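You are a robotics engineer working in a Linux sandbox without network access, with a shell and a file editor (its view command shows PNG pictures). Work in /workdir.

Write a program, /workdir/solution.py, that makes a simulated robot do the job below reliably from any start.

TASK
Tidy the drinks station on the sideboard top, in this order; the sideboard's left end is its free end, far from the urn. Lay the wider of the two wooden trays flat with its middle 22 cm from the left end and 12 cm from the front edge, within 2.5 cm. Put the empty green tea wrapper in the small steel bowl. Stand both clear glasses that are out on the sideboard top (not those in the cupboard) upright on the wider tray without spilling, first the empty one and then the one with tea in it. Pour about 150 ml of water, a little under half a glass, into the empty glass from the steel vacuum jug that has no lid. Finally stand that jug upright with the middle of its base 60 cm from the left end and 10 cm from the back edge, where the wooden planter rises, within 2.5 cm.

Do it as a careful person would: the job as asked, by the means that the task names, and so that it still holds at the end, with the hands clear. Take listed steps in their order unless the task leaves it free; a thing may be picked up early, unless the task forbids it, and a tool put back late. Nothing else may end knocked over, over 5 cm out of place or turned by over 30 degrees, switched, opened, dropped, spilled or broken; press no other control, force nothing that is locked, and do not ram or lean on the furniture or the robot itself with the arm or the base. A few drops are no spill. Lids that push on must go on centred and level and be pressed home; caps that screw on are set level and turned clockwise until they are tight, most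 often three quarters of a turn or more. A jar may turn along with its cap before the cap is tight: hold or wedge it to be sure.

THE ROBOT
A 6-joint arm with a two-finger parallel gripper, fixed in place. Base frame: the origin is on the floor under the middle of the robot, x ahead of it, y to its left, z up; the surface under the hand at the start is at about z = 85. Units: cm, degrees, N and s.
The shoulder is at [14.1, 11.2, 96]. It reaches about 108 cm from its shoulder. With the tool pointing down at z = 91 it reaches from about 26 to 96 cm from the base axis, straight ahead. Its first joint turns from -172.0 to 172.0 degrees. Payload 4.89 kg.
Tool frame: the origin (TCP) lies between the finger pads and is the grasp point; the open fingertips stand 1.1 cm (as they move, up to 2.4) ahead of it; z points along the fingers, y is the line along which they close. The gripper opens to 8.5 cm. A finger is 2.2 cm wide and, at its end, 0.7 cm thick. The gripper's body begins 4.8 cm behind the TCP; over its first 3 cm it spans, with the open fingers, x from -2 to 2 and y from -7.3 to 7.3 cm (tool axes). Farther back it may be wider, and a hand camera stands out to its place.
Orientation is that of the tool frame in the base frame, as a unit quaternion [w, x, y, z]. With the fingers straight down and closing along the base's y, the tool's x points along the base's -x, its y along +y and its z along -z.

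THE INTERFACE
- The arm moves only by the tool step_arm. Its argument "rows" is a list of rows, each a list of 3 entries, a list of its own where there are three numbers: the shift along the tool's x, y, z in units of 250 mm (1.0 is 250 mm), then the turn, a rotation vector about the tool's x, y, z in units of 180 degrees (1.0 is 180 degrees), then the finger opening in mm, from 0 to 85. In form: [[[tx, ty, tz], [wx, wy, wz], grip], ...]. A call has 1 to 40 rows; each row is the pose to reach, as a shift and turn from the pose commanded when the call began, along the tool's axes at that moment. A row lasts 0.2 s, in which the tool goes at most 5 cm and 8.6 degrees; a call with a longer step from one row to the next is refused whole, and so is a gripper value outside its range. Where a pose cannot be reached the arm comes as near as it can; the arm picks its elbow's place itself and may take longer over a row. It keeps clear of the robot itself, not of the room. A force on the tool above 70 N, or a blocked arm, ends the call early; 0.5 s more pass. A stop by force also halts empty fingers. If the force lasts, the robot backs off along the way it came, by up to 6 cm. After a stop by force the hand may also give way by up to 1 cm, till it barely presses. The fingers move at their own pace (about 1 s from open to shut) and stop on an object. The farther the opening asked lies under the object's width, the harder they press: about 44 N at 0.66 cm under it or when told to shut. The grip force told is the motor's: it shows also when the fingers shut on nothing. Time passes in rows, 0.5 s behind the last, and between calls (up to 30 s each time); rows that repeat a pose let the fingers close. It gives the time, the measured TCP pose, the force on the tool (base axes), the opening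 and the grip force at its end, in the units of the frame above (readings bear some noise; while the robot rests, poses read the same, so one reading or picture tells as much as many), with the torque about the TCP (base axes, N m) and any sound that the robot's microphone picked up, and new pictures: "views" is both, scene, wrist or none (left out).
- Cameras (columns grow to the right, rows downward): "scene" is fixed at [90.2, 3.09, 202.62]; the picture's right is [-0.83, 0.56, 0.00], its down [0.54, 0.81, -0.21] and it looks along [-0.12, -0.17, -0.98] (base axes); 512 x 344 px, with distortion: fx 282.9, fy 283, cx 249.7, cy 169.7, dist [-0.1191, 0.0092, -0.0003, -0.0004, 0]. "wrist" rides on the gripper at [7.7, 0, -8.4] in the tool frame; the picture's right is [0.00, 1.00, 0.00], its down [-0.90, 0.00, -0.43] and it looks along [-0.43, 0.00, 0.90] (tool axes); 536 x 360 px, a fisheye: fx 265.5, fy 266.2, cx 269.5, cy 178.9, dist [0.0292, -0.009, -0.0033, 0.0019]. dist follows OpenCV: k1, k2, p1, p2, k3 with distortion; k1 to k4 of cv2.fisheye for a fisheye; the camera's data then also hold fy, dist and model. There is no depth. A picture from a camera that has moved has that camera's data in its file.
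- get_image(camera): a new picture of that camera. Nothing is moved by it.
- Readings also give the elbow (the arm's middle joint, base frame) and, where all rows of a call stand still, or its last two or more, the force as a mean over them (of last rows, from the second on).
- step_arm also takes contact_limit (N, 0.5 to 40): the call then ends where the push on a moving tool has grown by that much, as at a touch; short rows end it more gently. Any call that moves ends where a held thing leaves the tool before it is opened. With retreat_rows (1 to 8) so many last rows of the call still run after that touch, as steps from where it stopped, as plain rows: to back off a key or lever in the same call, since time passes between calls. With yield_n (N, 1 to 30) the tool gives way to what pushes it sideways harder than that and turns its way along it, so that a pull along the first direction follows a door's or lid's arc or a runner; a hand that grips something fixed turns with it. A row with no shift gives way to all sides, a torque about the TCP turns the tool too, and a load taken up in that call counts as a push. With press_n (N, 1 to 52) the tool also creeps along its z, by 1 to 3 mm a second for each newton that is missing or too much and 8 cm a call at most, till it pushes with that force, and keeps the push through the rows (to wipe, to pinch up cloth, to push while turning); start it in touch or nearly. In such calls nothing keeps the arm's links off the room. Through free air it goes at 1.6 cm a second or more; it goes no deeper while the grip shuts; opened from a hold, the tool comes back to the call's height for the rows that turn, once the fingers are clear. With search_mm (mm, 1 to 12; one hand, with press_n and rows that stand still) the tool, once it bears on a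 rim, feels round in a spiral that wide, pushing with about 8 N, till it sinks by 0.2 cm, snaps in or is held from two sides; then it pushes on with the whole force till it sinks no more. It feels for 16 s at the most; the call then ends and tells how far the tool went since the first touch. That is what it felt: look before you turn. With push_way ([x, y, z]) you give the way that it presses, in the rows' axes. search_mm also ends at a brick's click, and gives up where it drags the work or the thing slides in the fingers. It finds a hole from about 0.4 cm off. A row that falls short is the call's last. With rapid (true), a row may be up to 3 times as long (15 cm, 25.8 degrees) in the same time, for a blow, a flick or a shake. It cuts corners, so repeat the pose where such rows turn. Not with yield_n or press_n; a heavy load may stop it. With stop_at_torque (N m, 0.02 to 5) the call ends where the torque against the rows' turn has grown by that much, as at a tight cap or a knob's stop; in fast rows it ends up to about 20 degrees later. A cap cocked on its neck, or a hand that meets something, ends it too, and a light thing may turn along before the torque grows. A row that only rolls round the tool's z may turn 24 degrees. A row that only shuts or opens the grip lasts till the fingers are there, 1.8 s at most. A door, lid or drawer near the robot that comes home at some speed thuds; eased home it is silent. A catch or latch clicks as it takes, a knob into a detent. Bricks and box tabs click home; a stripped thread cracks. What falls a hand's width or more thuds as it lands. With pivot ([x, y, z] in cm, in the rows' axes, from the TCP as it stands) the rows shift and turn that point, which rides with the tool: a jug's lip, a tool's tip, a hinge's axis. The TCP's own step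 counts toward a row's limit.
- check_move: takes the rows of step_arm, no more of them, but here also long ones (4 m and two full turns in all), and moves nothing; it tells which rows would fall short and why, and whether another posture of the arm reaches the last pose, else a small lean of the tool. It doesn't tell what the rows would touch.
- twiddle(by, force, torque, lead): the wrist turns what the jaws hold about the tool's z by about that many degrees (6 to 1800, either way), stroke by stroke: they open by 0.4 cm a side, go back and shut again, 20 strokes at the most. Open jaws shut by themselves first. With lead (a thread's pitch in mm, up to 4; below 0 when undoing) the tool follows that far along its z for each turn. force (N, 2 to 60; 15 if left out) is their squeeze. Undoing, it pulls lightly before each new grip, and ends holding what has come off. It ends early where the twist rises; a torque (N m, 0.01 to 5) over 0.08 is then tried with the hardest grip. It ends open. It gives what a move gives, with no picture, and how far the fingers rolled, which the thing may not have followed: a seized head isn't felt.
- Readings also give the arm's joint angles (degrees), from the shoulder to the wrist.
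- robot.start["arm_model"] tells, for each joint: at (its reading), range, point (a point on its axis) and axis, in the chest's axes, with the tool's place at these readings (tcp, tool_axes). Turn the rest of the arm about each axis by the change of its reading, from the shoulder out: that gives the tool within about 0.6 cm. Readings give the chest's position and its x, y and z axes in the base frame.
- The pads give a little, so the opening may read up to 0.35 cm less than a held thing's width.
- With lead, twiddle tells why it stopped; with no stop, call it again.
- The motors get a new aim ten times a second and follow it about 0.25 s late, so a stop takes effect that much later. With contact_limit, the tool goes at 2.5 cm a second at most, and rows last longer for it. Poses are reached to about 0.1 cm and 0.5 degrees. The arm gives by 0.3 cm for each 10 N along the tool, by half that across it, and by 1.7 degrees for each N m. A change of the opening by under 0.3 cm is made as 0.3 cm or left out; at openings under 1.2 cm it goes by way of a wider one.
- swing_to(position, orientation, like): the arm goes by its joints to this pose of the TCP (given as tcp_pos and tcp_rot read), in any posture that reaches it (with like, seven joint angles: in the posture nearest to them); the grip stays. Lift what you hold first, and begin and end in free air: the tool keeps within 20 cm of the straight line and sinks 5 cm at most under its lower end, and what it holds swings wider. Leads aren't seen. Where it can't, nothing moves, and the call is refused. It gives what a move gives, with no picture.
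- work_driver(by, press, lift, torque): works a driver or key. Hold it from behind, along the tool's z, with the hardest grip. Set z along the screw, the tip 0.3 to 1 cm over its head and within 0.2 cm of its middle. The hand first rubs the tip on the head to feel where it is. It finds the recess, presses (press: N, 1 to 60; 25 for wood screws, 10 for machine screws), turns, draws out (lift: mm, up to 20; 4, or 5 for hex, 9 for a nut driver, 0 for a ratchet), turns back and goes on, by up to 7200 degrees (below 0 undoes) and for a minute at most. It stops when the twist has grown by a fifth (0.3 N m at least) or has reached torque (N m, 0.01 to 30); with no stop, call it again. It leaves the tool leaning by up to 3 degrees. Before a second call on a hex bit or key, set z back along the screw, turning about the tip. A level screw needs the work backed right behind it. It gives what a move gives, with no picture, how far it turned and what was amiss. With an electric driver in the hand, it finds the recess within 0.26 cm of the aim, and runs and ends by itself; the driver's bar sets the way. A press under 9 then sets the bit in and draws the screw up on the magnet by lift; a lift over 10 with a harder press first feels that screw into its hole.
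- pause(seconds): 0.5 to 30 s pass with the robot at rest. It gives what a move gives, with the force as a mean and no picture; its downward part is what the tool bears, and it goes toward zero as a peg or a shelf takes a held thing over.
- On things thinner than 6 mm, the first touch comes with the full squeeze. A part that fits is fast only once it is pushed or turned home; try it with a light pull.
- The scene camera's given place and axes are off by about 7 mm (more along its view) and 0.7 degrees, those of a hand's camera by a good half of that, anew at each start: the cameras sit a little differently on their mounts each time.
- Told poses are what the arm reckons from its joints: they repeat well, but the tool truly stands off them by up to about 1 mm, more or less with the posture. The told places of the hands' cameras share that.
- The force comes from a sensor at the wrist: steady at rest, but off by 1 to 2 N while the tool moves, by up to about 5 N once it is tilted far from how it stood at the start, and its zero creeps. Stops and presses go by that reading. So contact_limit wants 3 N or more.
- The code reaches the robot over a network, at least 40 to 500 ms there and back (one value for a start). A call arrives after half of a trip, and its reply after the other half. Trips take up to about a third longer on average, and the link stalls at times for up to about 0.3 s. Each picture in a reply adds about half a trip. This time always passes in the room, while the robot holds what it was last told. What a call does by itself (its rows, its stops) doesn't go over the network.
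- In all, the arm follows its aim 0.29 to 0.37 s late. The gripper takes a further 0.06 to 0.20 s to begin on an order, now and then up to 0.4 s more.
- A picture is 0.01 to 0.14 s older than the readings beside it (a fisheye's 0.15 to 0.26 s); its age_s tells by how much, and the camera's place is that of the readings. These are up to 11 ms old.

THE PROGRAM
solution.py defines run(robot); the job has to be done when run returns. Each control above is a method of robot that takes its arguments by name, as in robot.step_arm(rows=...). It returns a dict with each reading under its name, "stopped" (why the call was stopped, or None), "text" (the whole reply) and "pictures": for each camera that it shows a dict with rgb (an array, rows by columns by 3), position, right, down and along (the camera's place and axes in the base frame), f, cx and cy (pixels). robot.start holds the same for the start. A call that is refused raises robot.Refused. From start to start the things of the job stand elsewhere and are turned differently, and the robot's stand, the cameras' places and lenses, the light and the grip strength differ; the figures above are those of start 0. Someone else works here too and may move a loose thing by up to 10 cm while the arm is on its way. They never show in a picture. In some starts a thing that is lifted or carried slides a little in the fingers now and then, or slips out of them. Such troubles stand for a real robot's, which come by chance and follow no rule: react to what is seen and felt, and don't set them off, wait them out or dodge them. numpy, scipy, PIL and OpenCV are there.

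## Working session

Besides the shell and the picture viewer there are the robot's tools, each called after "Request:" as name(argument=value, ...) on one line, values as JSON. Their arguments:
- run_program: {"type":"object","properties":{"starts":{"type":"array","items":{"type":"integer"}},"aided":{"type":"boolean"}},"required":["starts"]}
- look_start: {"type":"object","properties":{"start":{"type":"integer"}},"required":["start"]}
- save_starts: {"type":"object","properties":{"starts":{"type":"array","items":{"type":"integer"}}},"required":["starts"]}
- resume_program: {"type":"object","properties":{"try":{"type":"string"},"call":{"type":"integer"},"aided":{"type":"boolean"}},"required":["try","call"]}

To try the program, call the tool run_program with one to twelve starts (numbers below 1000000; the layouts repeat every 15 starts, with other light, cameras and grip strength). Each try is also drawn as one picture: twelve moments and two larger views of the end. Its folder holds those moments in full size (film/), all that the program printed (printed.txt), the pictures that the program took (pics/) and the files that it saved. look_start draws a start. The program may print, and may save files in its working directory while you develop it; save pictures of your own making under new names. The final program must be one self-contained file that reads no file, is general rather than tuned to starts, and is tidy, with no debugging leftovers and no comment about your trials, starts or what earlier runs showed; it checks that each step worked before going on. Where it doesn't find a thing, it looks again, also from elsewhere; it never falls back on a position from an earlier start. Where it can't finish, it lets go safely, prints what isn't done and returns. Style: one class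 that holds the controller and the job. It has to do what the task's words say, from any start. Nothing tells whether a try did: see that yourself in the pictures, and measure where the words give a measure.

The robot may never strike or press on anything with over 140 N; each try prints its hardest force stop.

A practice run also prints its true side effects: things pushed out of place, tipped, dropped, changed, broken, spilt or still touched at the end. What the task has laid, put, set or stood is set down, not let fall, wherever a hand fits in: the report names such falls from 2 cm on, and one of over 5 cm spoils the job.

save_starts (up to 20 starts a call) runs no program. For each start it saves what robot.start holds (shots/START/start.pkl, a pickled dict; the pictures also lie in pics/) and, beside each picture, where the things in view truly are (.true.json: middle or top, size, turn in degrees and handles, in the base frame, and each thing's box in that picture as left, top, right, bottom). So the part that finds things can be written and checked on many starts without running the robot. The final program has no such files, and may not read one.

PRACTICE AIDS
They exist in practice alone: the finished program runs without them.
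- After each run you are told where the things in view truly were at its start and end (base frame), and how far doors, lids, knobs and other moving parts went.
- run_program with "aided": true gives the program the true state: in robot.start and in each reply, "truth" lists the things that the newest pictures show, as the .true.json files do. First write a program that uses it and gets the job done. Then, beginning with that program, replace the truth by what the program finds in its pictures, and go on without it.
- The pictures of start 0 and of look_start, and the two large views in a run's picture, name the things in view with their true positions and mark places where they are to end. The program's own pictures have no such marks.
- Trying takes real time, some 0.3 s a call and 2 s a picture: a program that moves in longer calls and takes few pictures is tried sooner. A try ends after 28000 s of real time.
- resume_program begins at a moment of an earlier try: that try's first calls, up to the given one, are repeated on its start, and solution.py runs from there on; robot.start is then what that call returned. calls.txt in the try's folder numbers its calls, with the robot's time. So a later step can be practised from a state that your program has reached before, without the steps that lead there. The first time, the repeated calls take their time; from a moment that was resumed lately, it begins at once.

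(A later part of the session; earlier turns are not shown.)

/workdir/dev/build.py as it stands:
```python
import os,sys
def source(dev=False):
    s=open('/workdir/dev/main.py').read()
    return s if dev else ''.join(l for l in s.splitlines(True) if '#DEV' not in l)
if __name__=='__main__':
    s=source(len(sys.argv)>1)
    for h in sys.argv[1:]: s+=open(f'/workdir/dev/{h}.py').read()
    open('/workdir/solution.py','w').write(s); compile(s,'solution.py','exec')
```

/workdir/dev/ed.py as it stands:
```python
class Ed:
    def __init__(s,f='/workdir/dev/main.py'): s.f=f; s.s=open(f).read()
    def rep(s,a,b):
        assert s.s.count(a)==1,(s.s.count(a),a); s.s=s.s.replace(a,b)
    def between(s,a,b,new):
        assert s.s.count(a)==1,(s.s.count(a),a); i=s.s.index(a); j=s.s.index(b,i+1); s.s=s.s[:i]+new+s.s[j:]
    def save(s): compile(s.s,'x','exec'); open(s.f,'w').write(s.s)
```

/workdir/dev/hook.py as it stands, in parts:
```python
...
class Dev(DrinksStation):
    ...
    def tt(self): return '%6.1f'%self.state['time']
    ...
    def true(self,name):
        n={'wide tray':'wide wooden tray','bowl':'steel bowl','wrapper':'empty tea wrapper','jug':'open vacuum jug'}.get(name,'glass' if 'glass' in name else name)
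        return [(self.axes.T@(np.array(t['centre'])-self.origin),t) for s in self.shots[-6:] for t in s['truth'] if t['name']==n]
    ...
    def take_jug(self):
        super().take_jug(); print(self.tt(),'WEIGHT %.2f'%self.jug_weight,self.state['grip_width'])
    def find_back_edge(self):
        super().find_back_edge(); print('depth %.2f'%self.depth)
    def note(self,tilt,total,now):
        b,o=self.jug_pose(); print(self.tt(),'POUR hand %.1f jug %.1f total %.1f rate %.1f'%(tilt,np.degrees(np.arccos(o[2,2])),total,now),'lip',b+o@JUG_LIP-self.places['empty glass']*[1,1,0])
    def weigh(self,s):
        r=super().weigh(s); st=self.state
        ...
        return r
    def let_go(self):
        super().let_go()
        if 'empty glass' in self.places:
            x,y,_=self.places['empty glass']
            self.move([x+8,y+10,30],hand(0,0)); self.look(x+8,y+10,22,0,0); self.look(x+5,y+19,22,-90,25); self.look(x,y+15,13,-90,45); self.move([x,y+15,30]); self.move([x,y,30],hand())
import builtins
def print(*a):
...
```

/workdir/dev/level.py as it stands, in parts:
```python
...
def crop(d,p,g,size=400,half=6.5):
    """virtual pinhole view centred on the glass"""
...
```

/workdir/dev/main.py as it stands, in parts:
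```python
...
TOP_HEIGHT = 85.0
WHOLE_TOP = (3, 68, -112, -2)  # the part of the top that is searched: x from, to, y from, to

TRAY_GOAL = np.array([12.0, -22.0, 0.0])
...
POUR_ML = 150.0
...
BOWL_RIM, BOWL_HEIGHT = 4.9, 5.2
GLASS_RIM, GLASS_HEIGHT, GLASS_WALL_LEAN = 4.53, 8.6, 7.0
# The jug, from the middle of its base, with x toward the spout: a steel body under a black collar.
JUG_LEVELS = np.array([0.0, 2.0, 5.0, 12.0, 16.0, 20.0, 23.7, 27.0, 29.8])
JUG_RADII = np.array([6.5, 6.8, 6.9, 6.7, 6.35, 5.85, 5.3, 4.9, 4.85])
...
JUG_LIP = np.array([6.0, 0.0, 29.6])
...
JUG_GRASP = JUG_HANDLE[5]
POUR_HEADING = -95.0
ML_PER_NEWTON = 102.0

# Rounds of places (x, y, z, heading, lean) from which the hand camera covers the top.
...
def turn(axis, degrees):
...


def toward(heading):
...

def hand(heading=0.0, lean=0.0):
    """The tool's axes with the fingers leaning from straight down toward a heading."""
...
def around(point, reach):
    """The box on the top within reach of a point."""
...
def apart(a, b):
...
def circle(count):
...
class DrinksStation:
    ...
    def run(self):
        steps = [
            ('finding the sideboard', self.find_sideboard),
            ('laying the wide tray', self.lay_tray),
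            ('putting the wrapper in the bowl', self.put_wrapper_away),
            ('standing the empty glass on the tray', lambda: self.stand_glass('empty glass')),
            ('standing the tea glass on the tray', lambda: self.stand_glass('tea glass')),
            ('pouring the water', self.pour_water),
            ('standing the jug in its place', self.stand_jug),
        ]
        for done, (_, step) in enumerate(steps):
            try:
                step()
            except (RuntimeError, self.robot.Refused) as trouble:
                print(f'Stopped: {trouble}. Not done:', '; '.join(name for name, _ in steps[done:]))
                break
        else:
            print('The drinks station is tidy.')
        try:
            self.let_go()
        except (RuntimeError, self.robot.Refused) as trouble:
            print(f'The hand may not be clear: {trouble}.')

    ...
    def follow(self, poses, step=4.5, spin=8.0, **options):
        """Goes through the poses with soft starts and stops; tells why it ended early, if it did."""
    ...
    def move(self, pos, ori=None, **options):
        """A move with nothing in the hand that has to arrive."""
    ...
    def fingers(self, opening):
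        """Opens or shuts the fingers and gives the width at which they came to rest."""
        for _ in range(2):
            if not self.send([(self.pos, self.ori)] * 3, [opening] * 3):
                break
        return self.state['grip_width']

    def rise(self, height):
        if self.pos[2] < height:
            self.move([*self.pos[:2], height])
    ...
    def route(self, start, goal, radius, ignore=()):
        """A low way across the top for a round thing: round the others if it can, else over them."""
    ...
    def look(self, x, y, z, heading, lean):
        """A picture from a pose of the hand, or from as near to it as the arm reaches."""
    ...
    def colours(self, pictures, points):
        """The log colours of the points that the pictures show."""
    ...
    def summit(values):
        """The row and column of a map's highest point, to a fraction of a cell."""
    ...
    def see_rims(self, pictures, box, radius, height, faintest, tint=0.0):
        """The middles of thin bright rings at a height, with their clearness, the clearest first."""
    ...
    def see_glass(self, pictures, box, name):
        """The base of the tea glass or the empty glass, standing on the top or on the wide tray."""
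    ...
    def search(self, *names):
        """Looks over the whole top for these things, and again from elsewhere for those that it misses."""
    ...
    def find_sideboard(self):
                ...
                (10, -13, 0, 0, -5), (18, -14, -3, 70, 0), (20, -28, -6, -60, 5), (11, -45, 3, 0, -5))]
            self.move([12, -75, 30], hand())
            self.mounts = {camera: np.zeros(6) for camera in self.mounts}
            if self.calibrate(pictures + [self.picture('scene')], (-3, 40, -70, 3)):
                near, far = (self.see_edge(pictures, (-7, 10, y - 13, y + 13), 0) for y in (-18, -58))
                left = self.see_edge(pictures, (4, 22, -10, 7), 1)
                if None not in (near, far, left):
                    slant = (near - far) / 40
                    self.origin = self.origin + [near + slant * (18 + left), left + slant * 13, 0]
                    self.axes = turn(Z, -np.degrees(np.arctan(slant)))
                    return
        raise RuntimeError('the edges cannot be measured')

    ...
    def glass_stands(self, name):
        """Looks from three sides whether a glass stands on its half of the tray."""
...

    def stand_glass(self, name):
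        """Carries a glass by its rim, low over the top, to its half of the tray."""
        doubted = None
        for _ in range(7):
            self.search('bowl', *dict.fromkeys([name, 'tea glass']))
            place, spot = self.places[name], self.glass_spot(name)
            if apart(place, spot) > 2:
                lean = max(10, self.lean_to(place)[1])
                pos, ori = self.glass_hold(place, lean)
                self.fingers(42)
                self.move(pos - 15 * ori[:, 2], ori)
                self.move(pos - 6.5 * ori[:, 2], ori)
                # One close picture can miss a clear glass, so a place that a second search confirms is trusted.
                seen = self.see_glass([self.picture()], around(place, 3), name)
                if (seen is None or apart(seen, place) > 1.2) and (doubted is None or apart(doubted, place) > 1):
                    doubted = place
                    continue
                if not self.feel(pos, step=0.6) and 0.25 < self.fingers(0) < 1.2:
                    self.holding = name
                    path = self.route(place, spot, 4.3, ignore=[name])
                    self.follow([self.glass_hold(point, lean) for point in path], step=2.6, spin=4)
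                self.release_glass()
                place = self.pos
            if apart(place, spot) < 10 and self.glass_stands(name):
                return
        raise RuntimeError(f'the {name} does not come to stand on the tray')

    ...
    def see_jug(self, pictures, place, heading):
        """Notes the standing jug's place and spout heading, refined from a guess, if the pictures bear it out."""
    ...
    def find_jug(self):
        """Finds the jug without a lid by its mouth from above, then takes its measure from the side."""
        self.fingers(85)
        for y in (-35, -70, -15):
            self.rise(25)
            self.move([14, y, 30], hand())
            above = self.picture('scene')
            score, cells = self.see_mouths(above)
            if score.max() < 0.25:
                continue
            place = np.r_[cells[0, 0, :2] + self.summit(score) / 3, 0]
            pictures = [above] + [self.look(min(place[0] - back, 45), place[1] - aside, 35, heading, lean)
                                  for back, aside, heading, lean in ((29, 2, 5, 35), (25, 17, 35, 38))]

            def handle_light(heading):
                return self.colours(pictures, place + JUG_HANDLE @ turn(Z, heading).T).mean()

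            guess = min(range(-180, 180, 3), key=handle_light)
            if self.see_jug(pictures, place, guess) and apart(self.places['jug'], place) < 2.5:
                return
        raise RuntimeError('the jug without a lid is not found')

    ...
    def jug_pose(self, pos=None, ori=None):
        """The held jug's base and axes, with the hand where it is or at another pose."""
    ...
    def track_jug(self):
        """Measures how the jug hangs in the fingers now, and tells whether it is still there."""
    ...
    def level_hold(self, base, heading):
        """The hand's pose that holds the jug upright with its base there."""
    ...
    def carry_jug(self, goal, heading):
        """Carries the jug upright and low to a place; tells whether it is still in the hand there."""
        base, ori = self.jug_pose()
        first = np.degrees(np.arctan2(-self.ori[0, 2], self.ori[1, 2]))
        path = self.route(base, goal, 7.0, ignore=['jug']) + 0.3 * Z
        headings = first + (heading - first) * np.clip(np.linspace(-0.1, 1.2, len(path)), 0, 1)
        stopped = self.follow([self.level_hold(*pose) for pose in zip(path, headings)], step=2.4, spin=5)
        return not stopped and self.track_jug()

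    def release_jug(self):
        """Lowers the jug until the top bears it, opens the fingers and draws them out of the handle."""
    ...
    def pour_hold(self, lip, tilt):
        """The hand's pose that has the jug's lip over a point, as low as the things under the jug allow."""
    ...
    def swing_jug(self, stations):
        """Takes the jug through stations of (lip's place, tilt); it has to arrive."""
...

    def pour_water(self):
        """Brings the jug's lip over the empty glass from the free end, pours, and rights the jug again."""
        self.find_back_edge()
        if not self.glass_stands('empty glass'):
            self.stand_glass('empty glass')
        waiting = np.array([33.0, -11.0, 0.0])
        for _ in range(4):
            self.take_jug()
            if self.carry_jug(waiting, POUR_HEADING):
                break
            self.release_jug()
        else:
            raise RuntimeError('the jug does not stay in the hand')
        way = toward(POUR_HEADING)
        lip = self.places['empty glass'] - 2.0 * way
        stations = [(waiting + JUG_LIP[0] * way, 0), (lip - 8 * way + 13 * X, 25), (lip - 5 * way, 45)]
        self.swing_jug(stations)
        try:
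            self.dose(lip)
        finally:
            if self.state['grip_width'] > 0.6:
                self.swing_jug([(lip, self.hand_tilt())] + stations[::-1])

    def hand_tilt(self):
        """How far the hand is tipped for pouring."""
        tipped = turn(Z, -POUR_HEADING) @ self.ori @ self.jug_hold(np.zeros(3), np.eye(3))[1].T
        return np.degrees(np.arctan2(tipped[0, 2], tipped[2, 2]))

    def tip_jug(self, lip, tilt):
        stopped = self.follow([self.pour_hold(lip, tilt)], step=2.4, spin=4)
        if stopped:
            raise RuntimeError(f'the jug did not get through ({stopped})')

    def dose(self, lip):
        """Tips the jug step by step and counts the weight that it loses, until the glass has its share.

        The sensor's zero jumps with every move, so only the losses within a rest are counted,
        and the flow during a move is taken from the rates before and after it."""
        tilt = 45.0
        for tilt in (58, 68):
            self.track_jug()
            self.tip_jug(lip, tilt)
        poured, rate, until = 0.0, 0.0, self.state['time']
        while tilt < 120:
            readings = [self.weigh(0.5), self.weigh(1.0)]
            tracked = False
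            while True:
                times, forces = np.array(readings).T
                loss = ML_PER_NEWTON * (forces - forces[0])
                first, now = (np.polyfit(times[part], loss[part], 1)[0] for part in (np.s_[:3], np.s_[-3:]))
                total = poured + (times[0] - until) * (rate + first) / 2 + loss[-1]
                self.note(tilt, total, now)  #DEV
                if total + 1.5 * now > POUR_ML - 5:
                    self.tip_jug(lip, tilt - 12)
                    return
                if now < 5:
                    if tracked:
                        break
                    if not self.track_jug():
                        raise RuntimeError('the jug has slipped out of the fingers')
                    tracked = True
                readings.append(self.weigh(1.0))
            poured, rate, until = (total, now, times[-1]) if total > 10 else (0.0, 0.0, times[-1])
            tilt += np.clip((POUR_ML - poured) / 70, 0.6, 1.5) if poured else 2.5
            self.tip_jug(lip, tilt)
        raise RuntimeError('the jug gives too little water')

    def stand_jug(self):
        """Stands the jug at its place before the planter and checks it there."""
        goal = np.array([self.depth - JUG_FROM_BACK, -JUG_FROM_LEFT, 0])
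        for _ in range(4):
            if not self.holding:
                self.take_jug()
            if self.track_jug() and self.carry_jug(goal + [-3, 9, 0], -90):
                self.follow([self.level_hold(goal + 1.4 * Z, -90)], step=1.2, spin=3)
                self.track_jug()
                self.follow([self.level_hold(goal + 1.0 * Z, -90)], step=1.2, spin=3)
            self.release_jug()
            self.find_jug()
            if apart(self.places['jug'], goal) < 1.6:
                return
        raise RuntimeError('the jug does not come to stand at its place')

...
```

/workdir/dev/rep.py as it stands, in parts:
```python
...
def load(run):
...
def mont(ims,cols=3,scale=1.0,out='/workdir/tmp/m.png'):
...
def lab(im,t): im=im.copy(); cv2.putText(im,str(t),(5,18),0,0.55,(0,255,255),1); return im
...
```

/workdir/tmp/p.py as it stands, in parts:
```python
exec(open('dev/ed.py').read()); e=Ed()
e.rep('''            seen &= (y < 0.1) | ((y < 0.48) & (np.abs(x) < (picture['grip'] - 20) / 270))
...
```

```bash
cd /workdir && cat > /tmp/e.py <<'E'
exec(open('dev/ed.py').read()); e=Ed()
e.rep("""            guess = min(range(-180, 180, 3), key=handle_light)
            if self.see_jug(pictures, place, guess) and apart(self.places['jug'], place) < 2.5:
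                return
""","""            for _ in range(2):
                if not self.see_jug(pictures, place, min(range(-180, 180, 3), key=handle_light)):
                    break
                place = self.places['jug']
            else:
                return
""")
e.rep("left + slant * 13, 0]","left + slant * 13 - END_OVERHANG, 0]")
e.rep("WHOLE_TOP = (3","END_OVERHANG = 0.4  # how far the frame's rounded edge shows past the top's left end\nWHOLE_TOP = (3")
e.rep("POUR_HEADING = -95.0\n","POUR_HEADING = -95.0\nJUG_STOP = np.array([33.0, -11.0, 0.0])  # where the jug is upright before and after the pour\n")
e.rep("GLASS_RIM, GLASS_HEIGHT, GLASS_WALL_LEAN = 4.53, 8.6, 7.0\n","GLASS_RIM, GLASS_HEIGHT, GLASS_WALL_LEAN = 4.53, 8.6, 7.0\nGLASS_LEVELS, GLASS_RADII, GLASS_ML = (1.15, 4.0, 8.6), (3.65, 4.08, 4.4), (0.0, 135.0, 395.0)  # its inside\n")
e.rep("""            ('standing the jug in its place', self.stand_jug),
""","""            ('standing the jug in its place', self.stand_jug),
            ('the last check', self.check_station),
""")
e.rep("""            ('pouring the water', self.pour_water),
""","""            ('pouring the water', lambda: self.pour_water(POUR_ML)),
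""")
e.between("    def pour_water(self):","    def hand_tilt(self):",'''    def pour_water(self, amount):
        """Brings the jug's lip over the empty glass from the free end, pours, and rights the jug again."""
        if self.depth is None:
            self.find_back_edge()
        way, doubted = toward(POUR_HEADING), None
        for _ in range(5):
            if not self.glass_stands('empty glass'):
                self.stand_glass('empty glass')
            glass = self.places['empty glass']
            self.take_jug()
            if self.carry_jug(JUG_STOP, POUR_HEADING):
                stations = [(JUG_STOP + JUG_LIP[0] * way, 0), (glass - 10 * way + 13 * X, 25), (glass - 7 * way, 45)]
                self.swing_jug(stations)
                try:
                    if self.still_there('empty glass', self.picture('scene'), doubted):
                        self.dose(glass - 2 * way, amount)
                        return
                    doubted = glass
                finally:
                    if self.state['grip_width'] > 0.6:
                        base, ori = self.jug_pose()
                        self.swing_jug([(base + ori @ JUG_LIP, self.hand_tilt())] + stations[::-1])
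            self.release_jug()
        raise RuntimeError('the jug does not get to the glass')

''')
e.between("    def tip_jug(self, lip, tilt):","    def stand_jug(self):",'''    def tip_jug(self, lip, tilt):
        stopped = self.follow([self.pour_hold(lip, tilt)], step=2.4, spin=4)
        if stopped:
            raise RuntimeError(f'the jug did not get through ({stopped})')

    def dose(self, lip, amount):
        """Tips the jug step by step and counts the weight that it loses, until the glass has its share.

        The sensor's zero jumps with every move, so only the losses within a rest are counted,
        and the flow during a move is taken from the rates before and after it."""
        for tilt in (56.0, 66.0):
            self.track_jug()
            self.tip_jug(lip, tilt)
        poured, rate, until = 0.0, 0.0, self.state['time']
        while tilt < 120:
            readings, tracked = [self.weigh(1.0)], False
            while True:
                readings.append(self.weigh(1.0))
                times, forces = np.array(readings).T
                loss = ML_PER_NEWTON * (forces - forces[0])
                first, now = (np.polyfit(times[part], loss[part], 1)[0] for part in (np.s_[:3], np.s_[-3:]))
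                total = poured + (times[0] - until) * (rate + first) / 2 + loss[-1]
                self.note(tilt, total, now)  #DEV
                if total + 1.5 * now > amount - 3:
                    self.tip_jug(lip, tilt - 12)
                    return
                if now < 5:
                    if tracked:
                        break
                    if not self.track_jug():
                        raise RuntimeError('the jug has slipped out of the fingers')
                    tracked = True
            flowing = loss[-1] > 6 or poured > 25
            poured, rate, until = total * flowing, max(now, 0) * flowing, times[-1]
            tilt += np.clip((amount - poured) / 70, 0.6, 1.6) if flowing else 4 if tilt < 80 else 2
            self.tip_jug(lip, tilt)
        raise RuntimeError('the jug gives too little water')

''')
e.rep("""                # One close picture can miss a clear glass, so a place that a second search confirms is trusted.
                seen = self.see_glass([self.picture()], around(place, 3), name)
                if (seen is None or apart(seen, place) > 1.2) and (doubted is None or apart(doubted, place) > 1):
""","""                if not self.still_there(name, self.picture(), doubted):
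""")
e.rep("""    def stand_glass(self, name):
""",'''    def still_there(self, name, picture, doubted):
        """Whether a glass is where it was last seen. One picture can miss a clear glass,
        so a place that was doubted before and has been found again is trusted."""
        place = self.places[name]
        seen = self.see_glass([picture], around(place, 3), name)
        return any(other is not None and apart(other, place) < 1.1 for other in (seen, doubted))

    def stand_glass(self, name):
''')
e.rep("""    def let_go(self):
""",'''    # ---------------------------------------------------------------- ending

    def see_water(self):
        """The ml in the glass that was empty, by where the pale surface's far edge lies against the wood."""
        base = self.places['empty glass']
        self.rise(28)
        self.move([base[0] + 5, base[1] + 10, 28], hand())
        picture = self.look(base[0] + 5, base[1] + 19, 22, -90, 25)
        self.move([base[0] + 5, base[1] + 10, 28], hand())
        far = circle(60)[circle(60)[:, 1] < -0.5]
        levels = np.arange(0.5, 7.5, 0.1)
        arcs = [base + far * np.interp(level, GLASS_LEVELS, GLASS_RADII) + level * Z for level in levels]
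        pale = [np.exp(self.colours([picture], arc).mean(0) @ [-1, 0, 1]) for arc in arcs]
        edge = -ndimage.gaussian_filter1d(pale, 1.5, order=1)
        self.note_edge(edge)  #DEV
        if edge.max() < 0.025:
            return 0.0
        return np.interp(levels[0] + 0.1 * self.summit(edge[None])[1], GLASS_LEVELS, GLASS_ML)

    def check_station(self):
        """Looks whether all still holds, and puts right what it can."""
        for name in ('empty glass', 'tea glass'):
            if not self.glass_stands(name):
                self.stand_glass(name)
        if apart(self.places['wide tray'], TRAY_GOAL) > 2.2:
            raise RuntimeError('the tray has left its place')
        water = self.see_water()
        if 30 < water < 0.75 * POUR_ML:
            self.pour_water(POUR_ML - water)
            self.stand_jug()
            water = self.see_water()
        print(f'The glass holds about {water:.0f} ml of water.')
        if abs(water - POUR_ML) > 0.25 * POUR_ML:
            raise RuntimeError('that is not the amount asked for')

    def let_go(self):
''')
e.rep("path = self.route(base, goal, 7.0, ignore=['jug']) + 0.3 * Z","path = self.route(base, goal, 7.0, ignore=['jug']) + 0.6 * Z")
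e.rep("self.follow([self.level_hold(goal + 1.4 * Z, -90)], step=1.2, spin=3)","self.follow([self.level_hold(goal + 1.8 * Z, -90)], step=1.2, spin=3)")
e.rep("self.follow([self.level_hold(goal + 1.0 * Z, -90)], step=1.2, spin=3)","self.follow([self.level_hold(goal + 1.4 * Z, -90)], step=1.2, spin=3)")
e.save()
h=open('dev/hook.py').read()
i=h.index("    def let_go(self):"); j=h.index("import builtins")
h=h[:i]+"""    def note_edge(self,e): print(self.tt(),'EDGE %.3f'%e.max(),len(self.shots)-1)
    def still_there(self,name,p,doubted):
        r=super().still_there(name,p,doubted)
        if not r: print(self.tt(),'NOT THERE',name,p['n'])
        return r
"""+h[j:]
open('dev/hook.py','w').write(h)
E
python /tmp/e.py && python dev/build.py hook && python -c "import solution"
cat > dev/sum.py <<'E'
"""short digest of dev logs"""
import sys,glob,re,numpy as np
for run in sys.argv[1:]:
  for f in sorted(glob.glob(f'/workdir/runs/{run}*/log.txt')):
    L=open(f).read().splitlines(); print('==',f.split('/')[-2],L[-1])
    pours={}; je=[]
    for l in L:
        m=re.search(r'POUR hand (\S+) jug (\S+) total (\S+) rate (\S+)',l)
        if m: pours[m[1]]=(float(m[2]),float(m[3]),float(m[4])); continue
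        if ' jug [' in l:
            m=re.search(r'errC \[(.*?)\]',l); mm=float(re.search(r' m (\S+)',l)[1])
            e=np.abs(np.array(m[1].split(),float)).max() if m else 0
            if e>0.9 or mm<0.9: print(re.sub(r'errH \[.*?\]','',l)[:140])
            continue
        if re.search(r'see.*err 0\.[0-5]',l) and 'TILT' not in l or 'narrow' in l and 'MISSED' not in l: continue
        if ' see ' in l and 'err' not in l and 'MISSED' not in l: continue
        if l.startswith(('calib True','depth 74','depth 73','origin','end','The drinks')): continue
        if 'stop [' in l and 'the force on the tool changed' in l: continue
        if re.search(r'shut (0\.[4-7]|1\.[3-6])',l): continue
        print(l[:150])
    print('  pour',' '.join('%s/%.0f:%.0f'%(k,v[0],v[1]) for k,v in pours.items() if abs(v[1])>9),'rate',list(pours.values())[-1][2] if pours else '')
E
```

```text
(no output)
```

Request:
run_program(starts=[8,9,10,12,13,14], aided=true)

```text
start 8: the program ran to its end; ended at 443 s after 284 calls; force stops 0; side effects: none; picture: runs/018_start8/film.png
truly, at the start (base frame, cm): wide wooden tray middle [83.3, 1.8, 85.9], turned -163.0 degrees; sideboard top top [68.9, -62.5, 85.0], turned -90.0 degrees; empty tea wrapper middle [43.7, -50.3, 86.1], its own corners [[40.6, -49.0, 86.1], [41.4, -54.1, 86.0], [48.3, -52.4, 86.0], [46.6, -45.9, 86.2]], 100% lying open; steel bowl middle [66.5, -39.3, 87.6], turned 40.0 degrees; glass middle [76.9, -54.2, 89.3], turned 168.0 degrees; glass middle [71.7, -23.8, 89.3], turned 101.0 degrees; open vacuum jug middle [97.0, 27.7, 99.9], turned 167.0 degrees; jug row's left end top [98.0, -24.5, 85.0], turned -90.0 degrees
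truly, at the end (base frame, cm): wide wooden tray middle [44.0, 13.9, 85.9], turned -92.0 degrees; sideboard top top [68.9, -62.5, 85.0], turned -90.0 degrees; empty tea wrapper middle [66.3, -39.4, 87.1], its own corners [[64.1, -38.6, 86.2], [63.1, -39.7, 85.4], [70.2, -40.1, 85.9], [70.1, -37.9, 86.4]], 35% lying open; steel bowl middle [66.5, -39.3, 87.6], turned 40.0 degrees; glass middle [45.1, 20.7, 90.1], turned -162.0 degrees; glass middle [43.8, 7.4, 90.1], turned 126.0 degrees; open vacuum jug middle [96.0, -21.9, 99.9], turned 82.0 degrees
truly, parts that move: far left sideboard drawer slides from 0 (shut) to 320 (open) mm: 0 at the start, 0 to 0 on the way, 0 at the end; middle left sideboard drawer slides from 0 (shut) to 320 (open) mm: 0 at the start, 0 to 0 on the way, 0 at the end; tea jug lid turns from 0 (shut) to 78 (open) degrees: -0 at the start, -0 to -0 on the way, -0 at the end; water jug lid turns from 0 (shut) to 78 (open) degrees: -0 at the start, -0 to -0 on the way, -0 at the end
The glass holds about 188 ml of water.
Stopped: that is not the amount asked for. Not done: the last check

start 9: the program ran to its end; ended at 534 s after 316 calls; force stops 0; side effects: none; picture: runs/018_start9/film.png
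truly, at the start (base frame, cm): wide wooden tray middle [89.7, 4.6, 85.9], turned -163.0 degrees; sideboard top top [68.9, -62.5, 85.0], turned -90.0 degrees; empty tea wrapper middle [43.7, -50.3, 86.1], its own corners [[40.7, -49.0, 86.1], [41.4, -54.1, 86.0], [48.3, -52.4, 86.0], [46.6, -45.9, 86.2]], 100% lying open; steel bowl middle [44.2, -11.8, 87.6], turned -21.0 degrees; glass middle [79.4, -40.8, 89.3], turned 9.0 degrees; glass middle [75.0, -24.0, 89.3], turned -90.0 degrees; open vacuum jug middle [97.0, 27.7, 99.9], turned 167.0 degrees; jug row's left end top [98.0, -24.5, 85.0], turned -90.0 degrees; torn wrapper scrap middle [44.2, -11.8, 85.5], its own corners [[43.7, -12.9, 85.6], [45.7, -12.5, 85.4], [44.7, -11.6, 85.5], [43.1, -10.3, 85.5]], 100% lying open
truly, at the end (base frame, cm): wide wooden tray middle [44.3, 13.8, 85.9], turned -90.0 degrees; sideboard top top [68.9, -62.5, 85.0], turned -90.0 degrees; empty tea wrapper middle [43.6, -11.4, 86.9], its own corners [[41.2, -12.2, 87.1], [40.3, -11.5, 88.5], [47.2, -10.4, 89.2], [46.3, -11.9, 85.8]], 31% lying open; steel bowl middle [44.2, -11.8, 87.6], turned -21.0 degrees; glass middle [44.3, 21.1, 90.1], turned 48.0 degrees; glass middle [44.9, 7.5, 90.1], turned -71.0 degrees; open vacuum jug middle [96.7, -21.9, 99.9], turned 82.0 degrees
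truly, parts that move: far left sideboard drawer slides from 0 (shut) to 320 (open) mm: 0 at the start, 0 to 0 on the way, 0 at the end; middle left sideboard drawer slides from 0 (shut) to 320 (open) mm: 0 at the start, 0 to 0 on the way, 0 at the end; tea jug lid turns from 0 (shut) to 78 (open) degrees: -0 at the start, -0 to -0 on the way, -0 at the end; water jug lid turns from 0 (shut) to 78 (open) degrees: -0 at the start, -0 to -0 on the way, -0 at the end
The glass holds about 150 ml of water.
The drinks station is tidy.

start 10: the program ran to its end; ended at 565 s after 349 calls; force stops 0; side effects: none; picture: runs/018_start10/film.png
truly, at the start (base frame, cm): wide wooden tray middle [94.7, -0.4, 85.9], turned -163.0 degrees; sideboard top top [73.9, -67.5, 85.0], turned -90.0 degrees; empty tea wrapper middle [48.7, -55.3, 86.1], its own corners [[45.6, -54.0, 86.1], [46.4, -59.1, 86.0], [53.3, -57.4, 86.0], [51.6, -50.9, 86.2]], 100% lying open; steel bowl middle [57.2, -27.5, 87.6], turned -116.0 degrees; glass middle [81.9, -47.4, 89.3], turned 36.0 degrees; glass middle [80.0, -29.0, 89.3], turned -90.0 degrees; open vacuum jug middle [102.0, 22.7, 99.9], turned 167.0 degrees; jug row's left end top [103.0, -29.5, 85.0], turned -90.0 degrees
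truly, at the end (base frame, cm): wide wooden tray middle [49.2, 8.7, 85.9], turned -92.0 degrees; sideboard top top [73.9, -67.5, 85.0], turned -90.0 degrees; empty tea wrapper middle [56.8, -27.5, 86.3], its own corners [[54.8, -27.2, 87.7], [53.7, -26.4, 85.8], [59.9, -25.8, 85.4], [59.9, -26.0, 87.0]], 41% lying open; steel bowl middle [57.2, -27.5, 87.6], turned -116.0 degrees; glass middle [49.4, 15.5, 90.1], turned 75.0 degrees; glass middle [49.1, 2.2, 90.1], turned -69.0 degrees; open vacuum jug middle [100.9, -26.6, 99.9], turned 79.0 degrees
truly, parts that move: far left sideboard drawer slides from 0 (shut) to 320 (open) mm: 0 at the start, 0 to 0 on the way, 0 at the end; middle left sideboard drawer slides from 0 (shut) to 320 (open) mm: 0 at the start, 0 to 0 on the way, 0 at the end; tea jug lid turns from 0 (shut) to 78 (open) degrees: -0 at the start, -0 to -0 on the way, -0 at the end; water jug lid turns from 0 (shut) to 78 (open) degrees: -0 at the start, -0 to -0 on the way, -0 at the end
The glass holds about 145 ml of water.
The drinks station is tidy.

start 12: the program ran to its end; ended at 428 s after 283 calls; force stops 0; side effects: none; picture: runs/018_start12/film.png
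truly, at the start (base frame, cm): wide wooden tray middle [78.8, 1.4, 85.9], turned -163.0 degrees; sideboard top top [68.9, -62.5, 85.0], turned -90.0 degrees; empty tea wrapper middle [43.7, -50.3, 86.1], its own corners [[40.6, -49.0, 86.1], [41.4, -54.1, 86.0], [48.3, -52.4, 86.0], [46.6, -45.9, 86.2]], 100% lying open; steel bowl middle [47.0, -18.5, 87.6], turned -53.0 degrees; glass middle [79.1, -45.1, 89.3], turned -177.0 degrees; glass middle [77.5, -20.8, 89.3], turned 174.0 degrees; open vacuum jug middle [97.0, 27.7, 99.9], turned 167.0 degrees; jug row's left end top [98.0, -24.5, 85.0], turned -90.0 degrees
truly, at the end (base frame, cm): wide wooden tray middle [44.1, 13.8, 85.9], turned -92.0 degrees; sideboard top top [68.9, -62.5, 85.0], turned -90.0 degrees; empty tea wrapper middle [46.7, -19.1, 86.3], its own corners [[44.3, -18.1, 86.6], [43.3, -18.3, 85.8], [50.4, -17.7, 85.4], [50.3, -16.9, 86.5]], 57% lying open; steel bowl middle [47.0, -18.5, 87.6], turned -53.0 degrees; glass middle [44.1, 20.7, 90.1], turned -136.0 degrees; glass middle [43.8, 7.3, 90.1], turned -161.0 degrees; open vacuum jug middle [96.2, -21.9, 99.9], turned 85.0 degrees
truly, parts that move: far left sideboard drawer slides from 0 (shut) to 320 (open) mm: 0 at the start, 0 to 0 on the way, 0 at the end; middle left sideboard drawer slides from 0 (shut) to 320 (open) mm: 0 at the start, 0 to 0 on the way, 0 at the end; tea jug lid turns from 0 (shut) to 78 (open) degrees: -0 at the start, -0 to -0 on the way, -0 at the end; water jug lid turns from 0 (shut) to 78 (open) degrees: -0 at the start, -0 to -0 on the way, -0 at the end
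The glass holds about 176 ml of water.
The drinks station is tidy.

start 13: the program ran to its end; ended at 515 s after 292 calls; force stops 0; side effects: none; picture: runs/018_start13/film.png
truly, at the start (base frame, cm): wide wooden tray middle [90.4, 4.2, 85.9], turned -163.0 degrees; sideboard top top [68.9, -62.5, 85.0], turned -90.0 degrees; empty tea wrapper middle [43.7, -50.3, 86.1], its own corners [[40.6, -49.0, 86.1], [41.4, -54.1, 86.0], [48.3, -52.4, 86.0], [46.6, -45.9, 86.2]], 100% lying open; steel bowl middle [53.7, -25.6, 87.6], turned 57.0 degrees; glass middle [84.8, -42.4, 89.3], turned -90.0 degrees; glass middle [79.5, -27.6, 89.3], turned -99.0 degrees; open vacuum jug middle [97.0, 27.7, 99.9], turned 167.0 degrees; jug row's left end top [98.0, -24.5, 85.0], turned -90.0 degrees
truly, at the end (base frame, cm): wide wooden tray middle [44.2, 13.8, 85.9], turned -90.0 degrees; sideboard top top [68.9, -62.5, 85.0], turned -90.0 degrees; empty tea wrapper middle [53.3, -25.1, 87.2], its own corners [[50.9, -24.3, 86.9], [50.3, -26.0, 85.4], [57.4, -26.2, 86.0], [57.1, -24.2, 85.8]], 43% lying open; steel bowl middle [53.7, -25.6, 87.6], turned 57.0 degrees; glass middle [44.4, 20.8, 90.1], turned -55.0 degrees; glass middle [44.8, 7.5, 90.1], turned -79.0 degrees; open vacuum jug middle [96.2, -21.8, 99.9], turned 68.0 degrees; jug row's left end top [98.0, -24.5, 85.0], turned -90.0 degrees
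truly, parts that move: far left sideboard drawer slides from 0 (shut) to 320 (open) mm: 0 at the start, 0 to 0 on the way, 0 at the end; middle left sideboard drawer slides from 0 (shut) to 320 (open) mm: 0 at the start, 0 to 0 on the way, 0 at the end; tea jug lid turns from 0 (shut) to 78 (open) degrees: -0 at the start, -0 to -0 on the way, -0 at the end; water jug lid turns from 0 (shut) to 78 (open) degrees: -0 at the start, -0 to -0 on the way, -0 at the end
The glass holds about 183 ml of water.
The drinks station is tidy.

start 14: the program ran to its end; ended at 522 s after 295 calls; force stops 0; side effects: none; picture: runs/018_start14/film.png
truly, at the start (base frame, cm): wide wooden tray middle [77.0, 1.0, 85.9], turned -163.0 degrees; sideboard top top [68.9, -62.5, 85.0], turned -90.0 degrees; empty tea wrapper middle [43.7, -50.3, 86.1], its own corners [[40.6, -49.0, 86.1], [41.4, -54.1, 86.0], [48.3, -52.4, 86.0], [46.6, -45.9, 86.2]], 100% lying open; steel bowl middle [49.4, -12.8, 87.6], turned -84.0 degrees; glass middle [76.5, -41.2, 89.3], turned 162.0 degrees; glass middle [75.0, -24.0, 89.3], turned -90.0 degrees; open vacuum jug middle [97.0, 27.7, 99.9], turned 167.0 degrees; jug row's left end top [98.0, -24.5, 85.0], turned -90.0 degrees; torn wrapper scrap middle [49.4, -12.8, 85.5], its own corners [[48.1, -12.8, 85.6], [49.5, -14.5, 85.4], [49.8, -13.1, 85.5], [50.2, -11.1, 85.5]], 100% lying open
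truly, at the end (base frame, cm): wide wooden tray middle [44.2, 13.7, 85.9], turned -91.0 degrees; sideboard top top [68.9, -62.5, 85.0], turned -90.0 degrees; glass middle [44.3, 20.7, 90.1], turned -160.0 degrees; glass middle [75.0, -24.0, 89.3], turned -90.0 degrees; open vacuum jug middle [97.0, 27.7, 99.9], turned 167.0 degrees; jug row's left end top [98.0, -24.5, 85.0], turned -90.0 degrees; young pot plant middle [119.3, 17.2, 107.7], turned -90.0 degrees; spiky pot plant middle [118.7, -4.8, 117.9], turned -90.0 degrees
truly, parts that move: far left sideboard drawer slides from 0 (shut) to 320 (open) mm: 0 at the start, 0 to 0 on the way, 0 at the end; middle left sideboard drawer slides from 0 (shut) to 320 (open) mm: 0 at the start, 0 to 0 on the way, 0 at the end; tea jug lid turns from 0 (shut) to 78 (open) degrees: -0 at the start, -0 to -0 on the way, -0 at the end; water jug lid turns from 0 (shut) to 78 (open) degrees: -0 at the start, -0 to -0 on the way, -0 at the end
Stopped: the empty glass does not come to stand on the tray. Not done: standing the empty glass on the tray; standing the tea glass on the tray; pouring the water; standing the jug in its place; the last check
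```

```bash
cd /workdir; python dev/sum.py 018
```

```text
== 018_start10 end  564.6
  36.9 see wrapper 6 5 [ 12.51 -85.98] 15 err 0.61
  57.8    stop [ 34.4 -26.4   1.9] w 8.53 F [-1.6, -1.7, 4.2] stopped in row 4: the held thing left the tool; the com
 108.9    stop [ 12.31 -85.89   7.79] w 0.92 F [0.4, -1.1, 0.5] stopped in row 4: the held thing left the tool; the com
 143.4 see wrapper 26 5 [ 12.98 -86.21] 15 err 0.95
 151.0 see wrapper 32 1 [ 13.63 -85.32] 27 err 1.61
 204.7 see wrapper 42 1 [ 13.62 -87.65] 27 err 0.65
 384.4 WEIGHT 11.39 1.76
 532.4 jug [110, 111, 112] [ 63.89 -59.56  -0.  ] hd 65 tilt 0.0 m 1.12 errC [-1.18 -4.19 -0.  ]  true tilt 0
 562.3 EDGE 0.058 119
The glass holds about 145 ml of water.
  pour 71.6/74:10 89.6/89:13 91.2/90:101 91.9/91:143 rate 5.2
== 018_start12 end  428.4
  56.7    stop [ 12.14 -21.87   7.  ] w 8.52 F [0.8, 0.8, -0.3] stopped in row 3: the held thing left the tool; the com
 254.5 WEIGHT 11.08 1.6
 426.3 EDGE 0.053 98
The glass holds about 176 ml of water.
  pour 86.0/86:11 87.6/87:13 89.6/89:41 91.2/90:112 91.8/91:122 92.4/92:147 rate 8.3
== 018_start13 end  514.7
  76.0 see wide tray 15 2 [ 16.15 -12.56] -88 err 0.64
 304.8 WEIGHT 10.80 1.8
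 479.2 jug [94, 95, 96] [ 63.76 -59.64   0.  ] hd 68 tilt 0.0 m 0.97 errC [-1.54 -4.14  0.  ]  true tilt 0
 479.2 jug [94, 95, 96] [ 63.73 -59.63  -0.  ] hd 68 tilt 0.0 m 0.98 errC [-1.57 -4.13 -0.  ]  true tilt 0
 512.1 EDGE 0.056 103
The glass holds about 183 ml of water.
  pour 92.0/90:69 93.2/92:122 93.8/92:146 rate 3.4
== 018_start14 end  522.2
  57.2    stop [ 19.81 -25.06   1.91] w 8.52 F [-1.1, -1.4, 3.2] stopped in row 7: the held thing left the tool; the com
  73.2    stop [ 12.1  -21.96   7.  ] w 8.52 F [0.4, -0.2, -0.4] stopped in row 3: the held thing left the tool; the com
  96.8    stop [ 12.09 -21.93   7.91] w 8.52 F [-0.2, 0.0, 0.0] stopped in row 3: the held thing left the tool; the com
 188.4 see empty glass 36 3 MISSED 0 
 203.2 see empty glass 39 5 MISSED 0 
 228.3 see empty glass 44 6 MISSED 0 
 246.2 see empty glass 50 5 [ 57.11 -14.13] 0 err 44.44
 251.4 NOT THERE empty glass 55
 268.6 see empty glass 56 5 MISSED 0 
 293.7 see empty glass 61 6 [ 57.05 -89.82] 0 err 33.08
 298.5 NOT THERE empty glass 67
 317.9 see empty glass 68 5 MISSED 0 
 343.1 see empty glass 73 6 [ 58.67 -19.04] 0 err 43.50
 352.0 NOT THERE empty glass 79
 369.6 see empty glass 80 5 MISSED 0 
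 395.1 see empty glass 85 6 MISSED 0 
 412.9 see empty glass 91 5 [ 57.05 -14.11] 0 err 44.38
 417.8 NOT THERE empty glass 96
 435.3 see empty glass 97 5 MISSED 0 
 460.4 see empty glass 102 6 [ 57.02 -89.77] 0 err 33.03
 465.1 NOT THERE empty glass 108
 484.3 see empty glass 109 5 MISSED 0 
 509.4 see empty glass 114 6 [ 58.6 -19. ] 0 err 43.51
 518.2 NOT THERE empty glass 120
Stopped: the empty glass does not come to stand on the tray. Not done: standing the empty glass on the tray; standing the tea glass on the tray; pouri
  pour  rate 
== 018_start8 end  442.8
 260.8 WEIGHT 10.94 1.76
 440.6 EDGE 0.055 98
The glass holds about 188 ml of water.
Stopped: that is not the amount asked for. Not done: the last check
  pour 82.0/83:29 83.6/84:23 85.2/85:20 89.2/88:10 90.8/90:82 91.8/91:132 92.4/92:151 rate 5.1
== 018_start9 end  533.5
  61.4    stop [ 30.46 -25.59   1.86] w 8.53 F [-0.4, 0.5, 0.5] stopped in row 8: the held thing left the tool; the com
  89.0    stop [ 12.06 -22.     6.99] w 8.53 F [0.1, 0.4, 0.0] stopped in row 3: the held thing left the tool; the com
 158.8 see wrapper 32 1 [ 11.96 -82.79] 31 err 0.74
 345.9 WEIGHT 11.53 1.51
 531.0 EDGE 0.074 111
The glass holds about 150 ml of water.
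  pour 90.0/90:64 91.2/91:89 92.1/91:138 rate 8.2
```

```bash
cd /workdir && cat > /tmp/a.py <<'E'
import numpy as np,sys,glob
for r in sys.argv[1:]:
    W=np.loadtxt(f'runs/{r}/weigh.txt'); W=W[W[:,3]>81]
    last=None; print(r,end='')
    for w in W:
        if last is None or abs(w[3]-last)>0.2: print('\n  %.1f t%.1f:'%(w[3],w[0]),end=' '); t0=w[0]
        last=w[3]; print('%.2f(%.1f)'%(w[2],w[0]-t0),end=' ')
    print()
E
python /tmp/a.py 018_start8 018_start13 018_start12 018_start9 018_start10; python dev/rep.py 018_start14 36,37,38 3 0.9
```

```text
018_start8
  82.0 t303.1: -14.18(0.0) -14.02(1.6) -14.02(3.2) -14.01(4.8) -13.96(6.7) 
  83.3 t312.3: -13.84(0.0) -13.85(1.6) -13.90(3.5) 
  85.5 t318.3: -14.28(0.0) -14.27(1.6) -14.30(3.5) 
  87.1 t324.3: -14.56(0.0) -14.56(1.6) -14.57(3.5) 
  89.3 t330.3: -14.44(0.0) -14.40(1.6) -14.37(3.5) 
  90.8 t336.3: -14.15(0.0) -13.94(1.5) -13.83(3.1) -13.72(4.7) -13.69(6.3) -13.59(8.2) 
  91.9 t347.0: -13.76(0.0) -13.61(1.6) -13.52(3.2) -13.46(4.7) -13.41(6.6) 
  92.6 t356.1: -13.15(0.0) -13.07(1.6) 
018_start13
  82.0 t356.3: -14.12(0.0) -14.15(1.8) -14.14(4.4) 
  83.8 t363.6: -14.64(0.0) -14.64(1.8) -14.62(4.4) 
  85.9 t370.8: -13.94(0.0) -13.91(1.8) -13.93(4.4) 
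  88.2 t378.1: -14.54(0.0) -14.51(1.8) -14.51(4.4) 
  90.1 t385.4: -14.35(0.0) -14.34(1.8) -14.35(4.4) 
  92.0 t392.6: -13.49(0.0) -13.19(1.8) -13.11(3.6) -13.04(5.3) -12.96(8.0) 
  93.0 t403.5: -13.79(0.0) -13.67(1.7) -13.57(3.5) -13.51(5.2) -13.41(7.9) 
  93.9 t414.2: -13.04(0.0) -13.02(1.7) -12.90(4.4) 
018_start12
  82.0 t296.1: -7.56(0.0) -7.55(1.6) -7.55(3.4) 
  84.1 t301.9: -7.89(0.0) -7.91(1.5) -7.90(3.3) 
  85.9 t307.6: -7.02(0.0) -6.99(1.6) -6.94(3.4) 
  87.6 t313.4: -6.95(0.0) -6.96(1.6) -6.96(3.4) 
  90.0 t319.5: -7.03(0.0) -6.92(1.6) -6.82(3.1) -6.78(4.7) -6.72(6.5) 
  91.2 t328.4: -6.61(0.0) -6.43(1.5) -6.27(3.1) -6.16(4.6) -6.13(6.2) -6.08(8.0) 
  91.5 t338.8: -6.20(0.0) -6.19(1.5) -6.15(3.3) 
  92.4 t344.5: -5.72(0.0) -5.59(1.6) 
018_start9
  82.0 t393.2: -13.13(0.0) -13.13(1.7) -13.13(4.2) 
  84.1 t401.1: -13.07(0.0) -13.10(1.7) -13.05(4.1) 
  86.1 t408.0: -13.28(0.0) -13.30(1.7) -13.30(4.0) 
  88.0 t414.9: -13.13(0.0) -13.13(1.7) -13.13(4.1) 
  90.1 t421.7: -13.14(0.0) -12.99(1.7) -12.92(3.4) -12.89(5.1) -12.63(7.5) -12.62(9.1) -12.60(10.8) 
  91.3 t435.2: -12.68(0.0) -12.70(1.7) -12.51(4.1) 
  91.7 t442.0: -12.15(0.0) -12.11(1.7) -11.83(4.1) 
018_start10
  83.4 t436.3: -11.54(0.0) -11.57(1.6) -11.56(3.7) 
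  85.7 t442.6: -12.21(0.0) -12.24(1.6) -12.26(3.7) 
  87.5 t448.9: -11.71(0.0) -11.69(1.6) -11.67(3.8) 
  89.8 t455.5: -11.19(0.0) -11.15(1.7) -11.10(3.8) 
  91.2 t462.1: -11.68(0.0) -11.40(1.6) -11.25(3.2) -11.18(4.9) -11.11(6.5) -11.03(8.6) 
  92.1 t473.5: -10.72(0.0) -10.63(1.6) -10.52(3.2) -10.46(4.9) 
```

View /workdir/tmp/m.png

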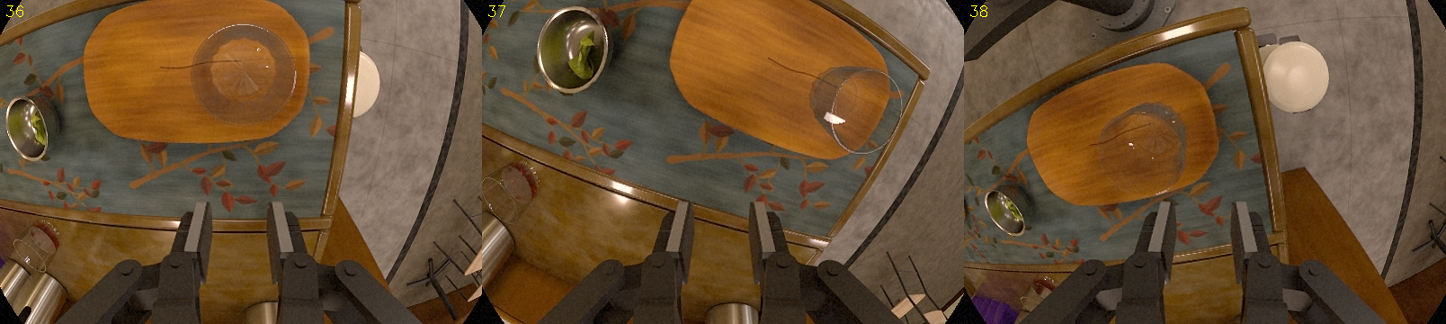

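```bash
cd /workdir && cat > /tmp/a.py <<'E'
exec(open('dev/level.py').read().split("if __name__=='__main__':\n    ims")[0])
d,sh,P=load('018_start14'); g=max(true(d,sh[36],'glass'),key=lambda c:c[1]); g[2]=.75
print(d.see_rims(P[36:39],around(g,6),GLASS_RIM,9.35,0.008,0.5)[:2], np.median(d.colours(P[36:39],g+circle(30)*2+3*Z)@[1,-1.5,.5]))
ims=[]
for run in ('018_start8','018_start13','018_start12','018_start9','018_start10','017_start7'):
    d,sh,P=load(run); k=-1 if '018' in run else -2
    g=max(true(d,sh[k],'glass'),key=lambda c:c[1]); g[2]=0.75
    im,px,r,a=crop(d,P[k],g,420,6)
    for z,col in ((1.15,(255,0,0)),(4.3,(0,255,0)),(8.6,(0,0,255))):
        for t in (px(g+z*Z+circle(24)*np.interp(z,[1.15,4,8.6],[3.65,4.08,4.53]))).astype(int): cv2.circle(im,tuple(t),1,col,-1)
    ims.append(lab(im,run))
mont(ims,3)
E
python /tmp/a.py
```

```text
[(array([ 12.83, -14.95,   0.  ]), np.float32(0.6658238)), (array([ 14.53, -17.97,   0.  ]), np.float32(0.17080408))] 0.1740831732749939
```

View /workdir/tmp/m.png

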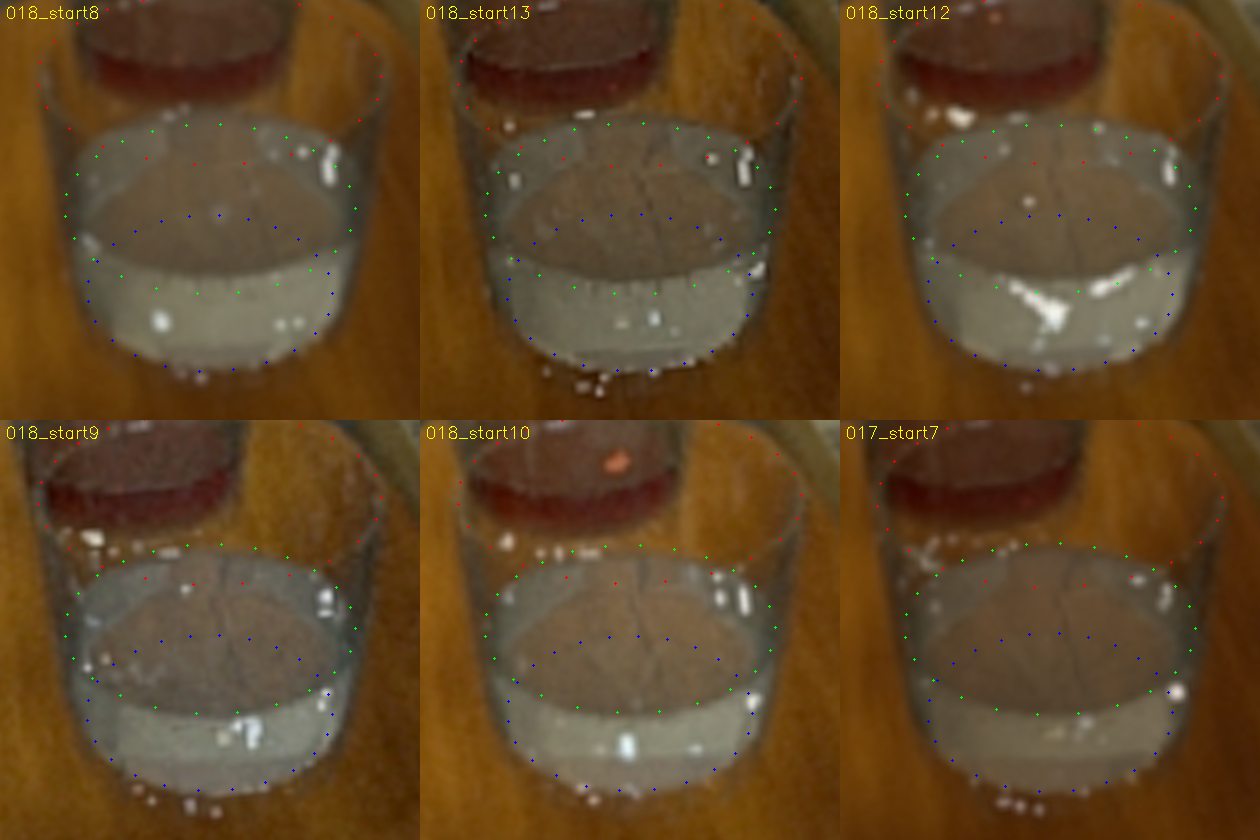

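```bash
cd /workdir && awk '$2>288 && $2<304' runs/018_start8/calls.txt; cat > dev/exp.py <<'E'

def restore(d,run,t):
    sh=[s for s in pickle.load(open(f'/workdir/runs/{run}/shots.pkl','rb')) if s['t']<=t+0.05]; s=sh[-1]
    d.origin,d.axes,d.mounts,d.holding,d.jug_in_hand=s['origin'],s['axes'],s['mounts'],s['holding'],s['held']
    G=[d.axes.T@(np.array(x['centre'])-d.origin) for q in sh[-6:] for x in q['truth'] if x['name']=='glass']
    G.sort(key=lambda g:g[1]); d.places={'empty glass':G[-1]*[1,1,0]+.75*Z,'tea glass':G[0]*[1,1,0]+.75*Z,'wide tray':np.array([12.6,-22,0])}
    d.headings={'wide tray':90}; d.grip=0 if d.holding else 85; d.depth=74.7
def run(robot):
    d=Dev(robot); restore(d,'018_start8',robot.start['time']); lip=d.places['empty glass']-2*toward(POUR_HEADING)
    t0=d.hand_tilt(); print('tilt',t0)
    def rec(tag):
        f=d.weigh(1.0)[1]; s=d.state
        print(tag,'%.1f'%d.hand_tilt(),s['mean force'],s['ft_torque'],s['ft_force'])
    rec('start'); print(d.state['text']); print(d.state.keys())
    R=d.ori; p=d.pos
    def row(deg,n=1):
        w=d.ori.T@(turn(Z,POUR_HEADING)@Y)*deg/180
        d.state=robot.step_arm(rows=[[[0,0,0],(w*(i+1)/n).tolist(),0.0] for i in range(n)],views='none')
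    for i in range(6):
        row(-2); rec('B'); row(2); rec('A')
    for deg in (0.05,0.2,0.5):
        for i in range(6):
            row(-deg); rec('small %.2f'%deg)
    for i in range(4):
        row(0); rec('still')
    for i in range(5):
        row(-0.5,10); rec('slow')
E
python dev/build.py hook exp
```

```text
172 288.6 s pause
173 289.7 s step_arm
174 291.3 s pause
175 292.9 s pause
176 292.9 s get_image
177 293.1 s get_image
178 294.7 s pause
179 295.9 s step_arm
180 297.4 s pause
181 299.0 s pause
182 299.1 s get_image
183 299.2 s get_image
184 300.9 s pause
185 302.1 s step_arm
186 303.6 s pause
```

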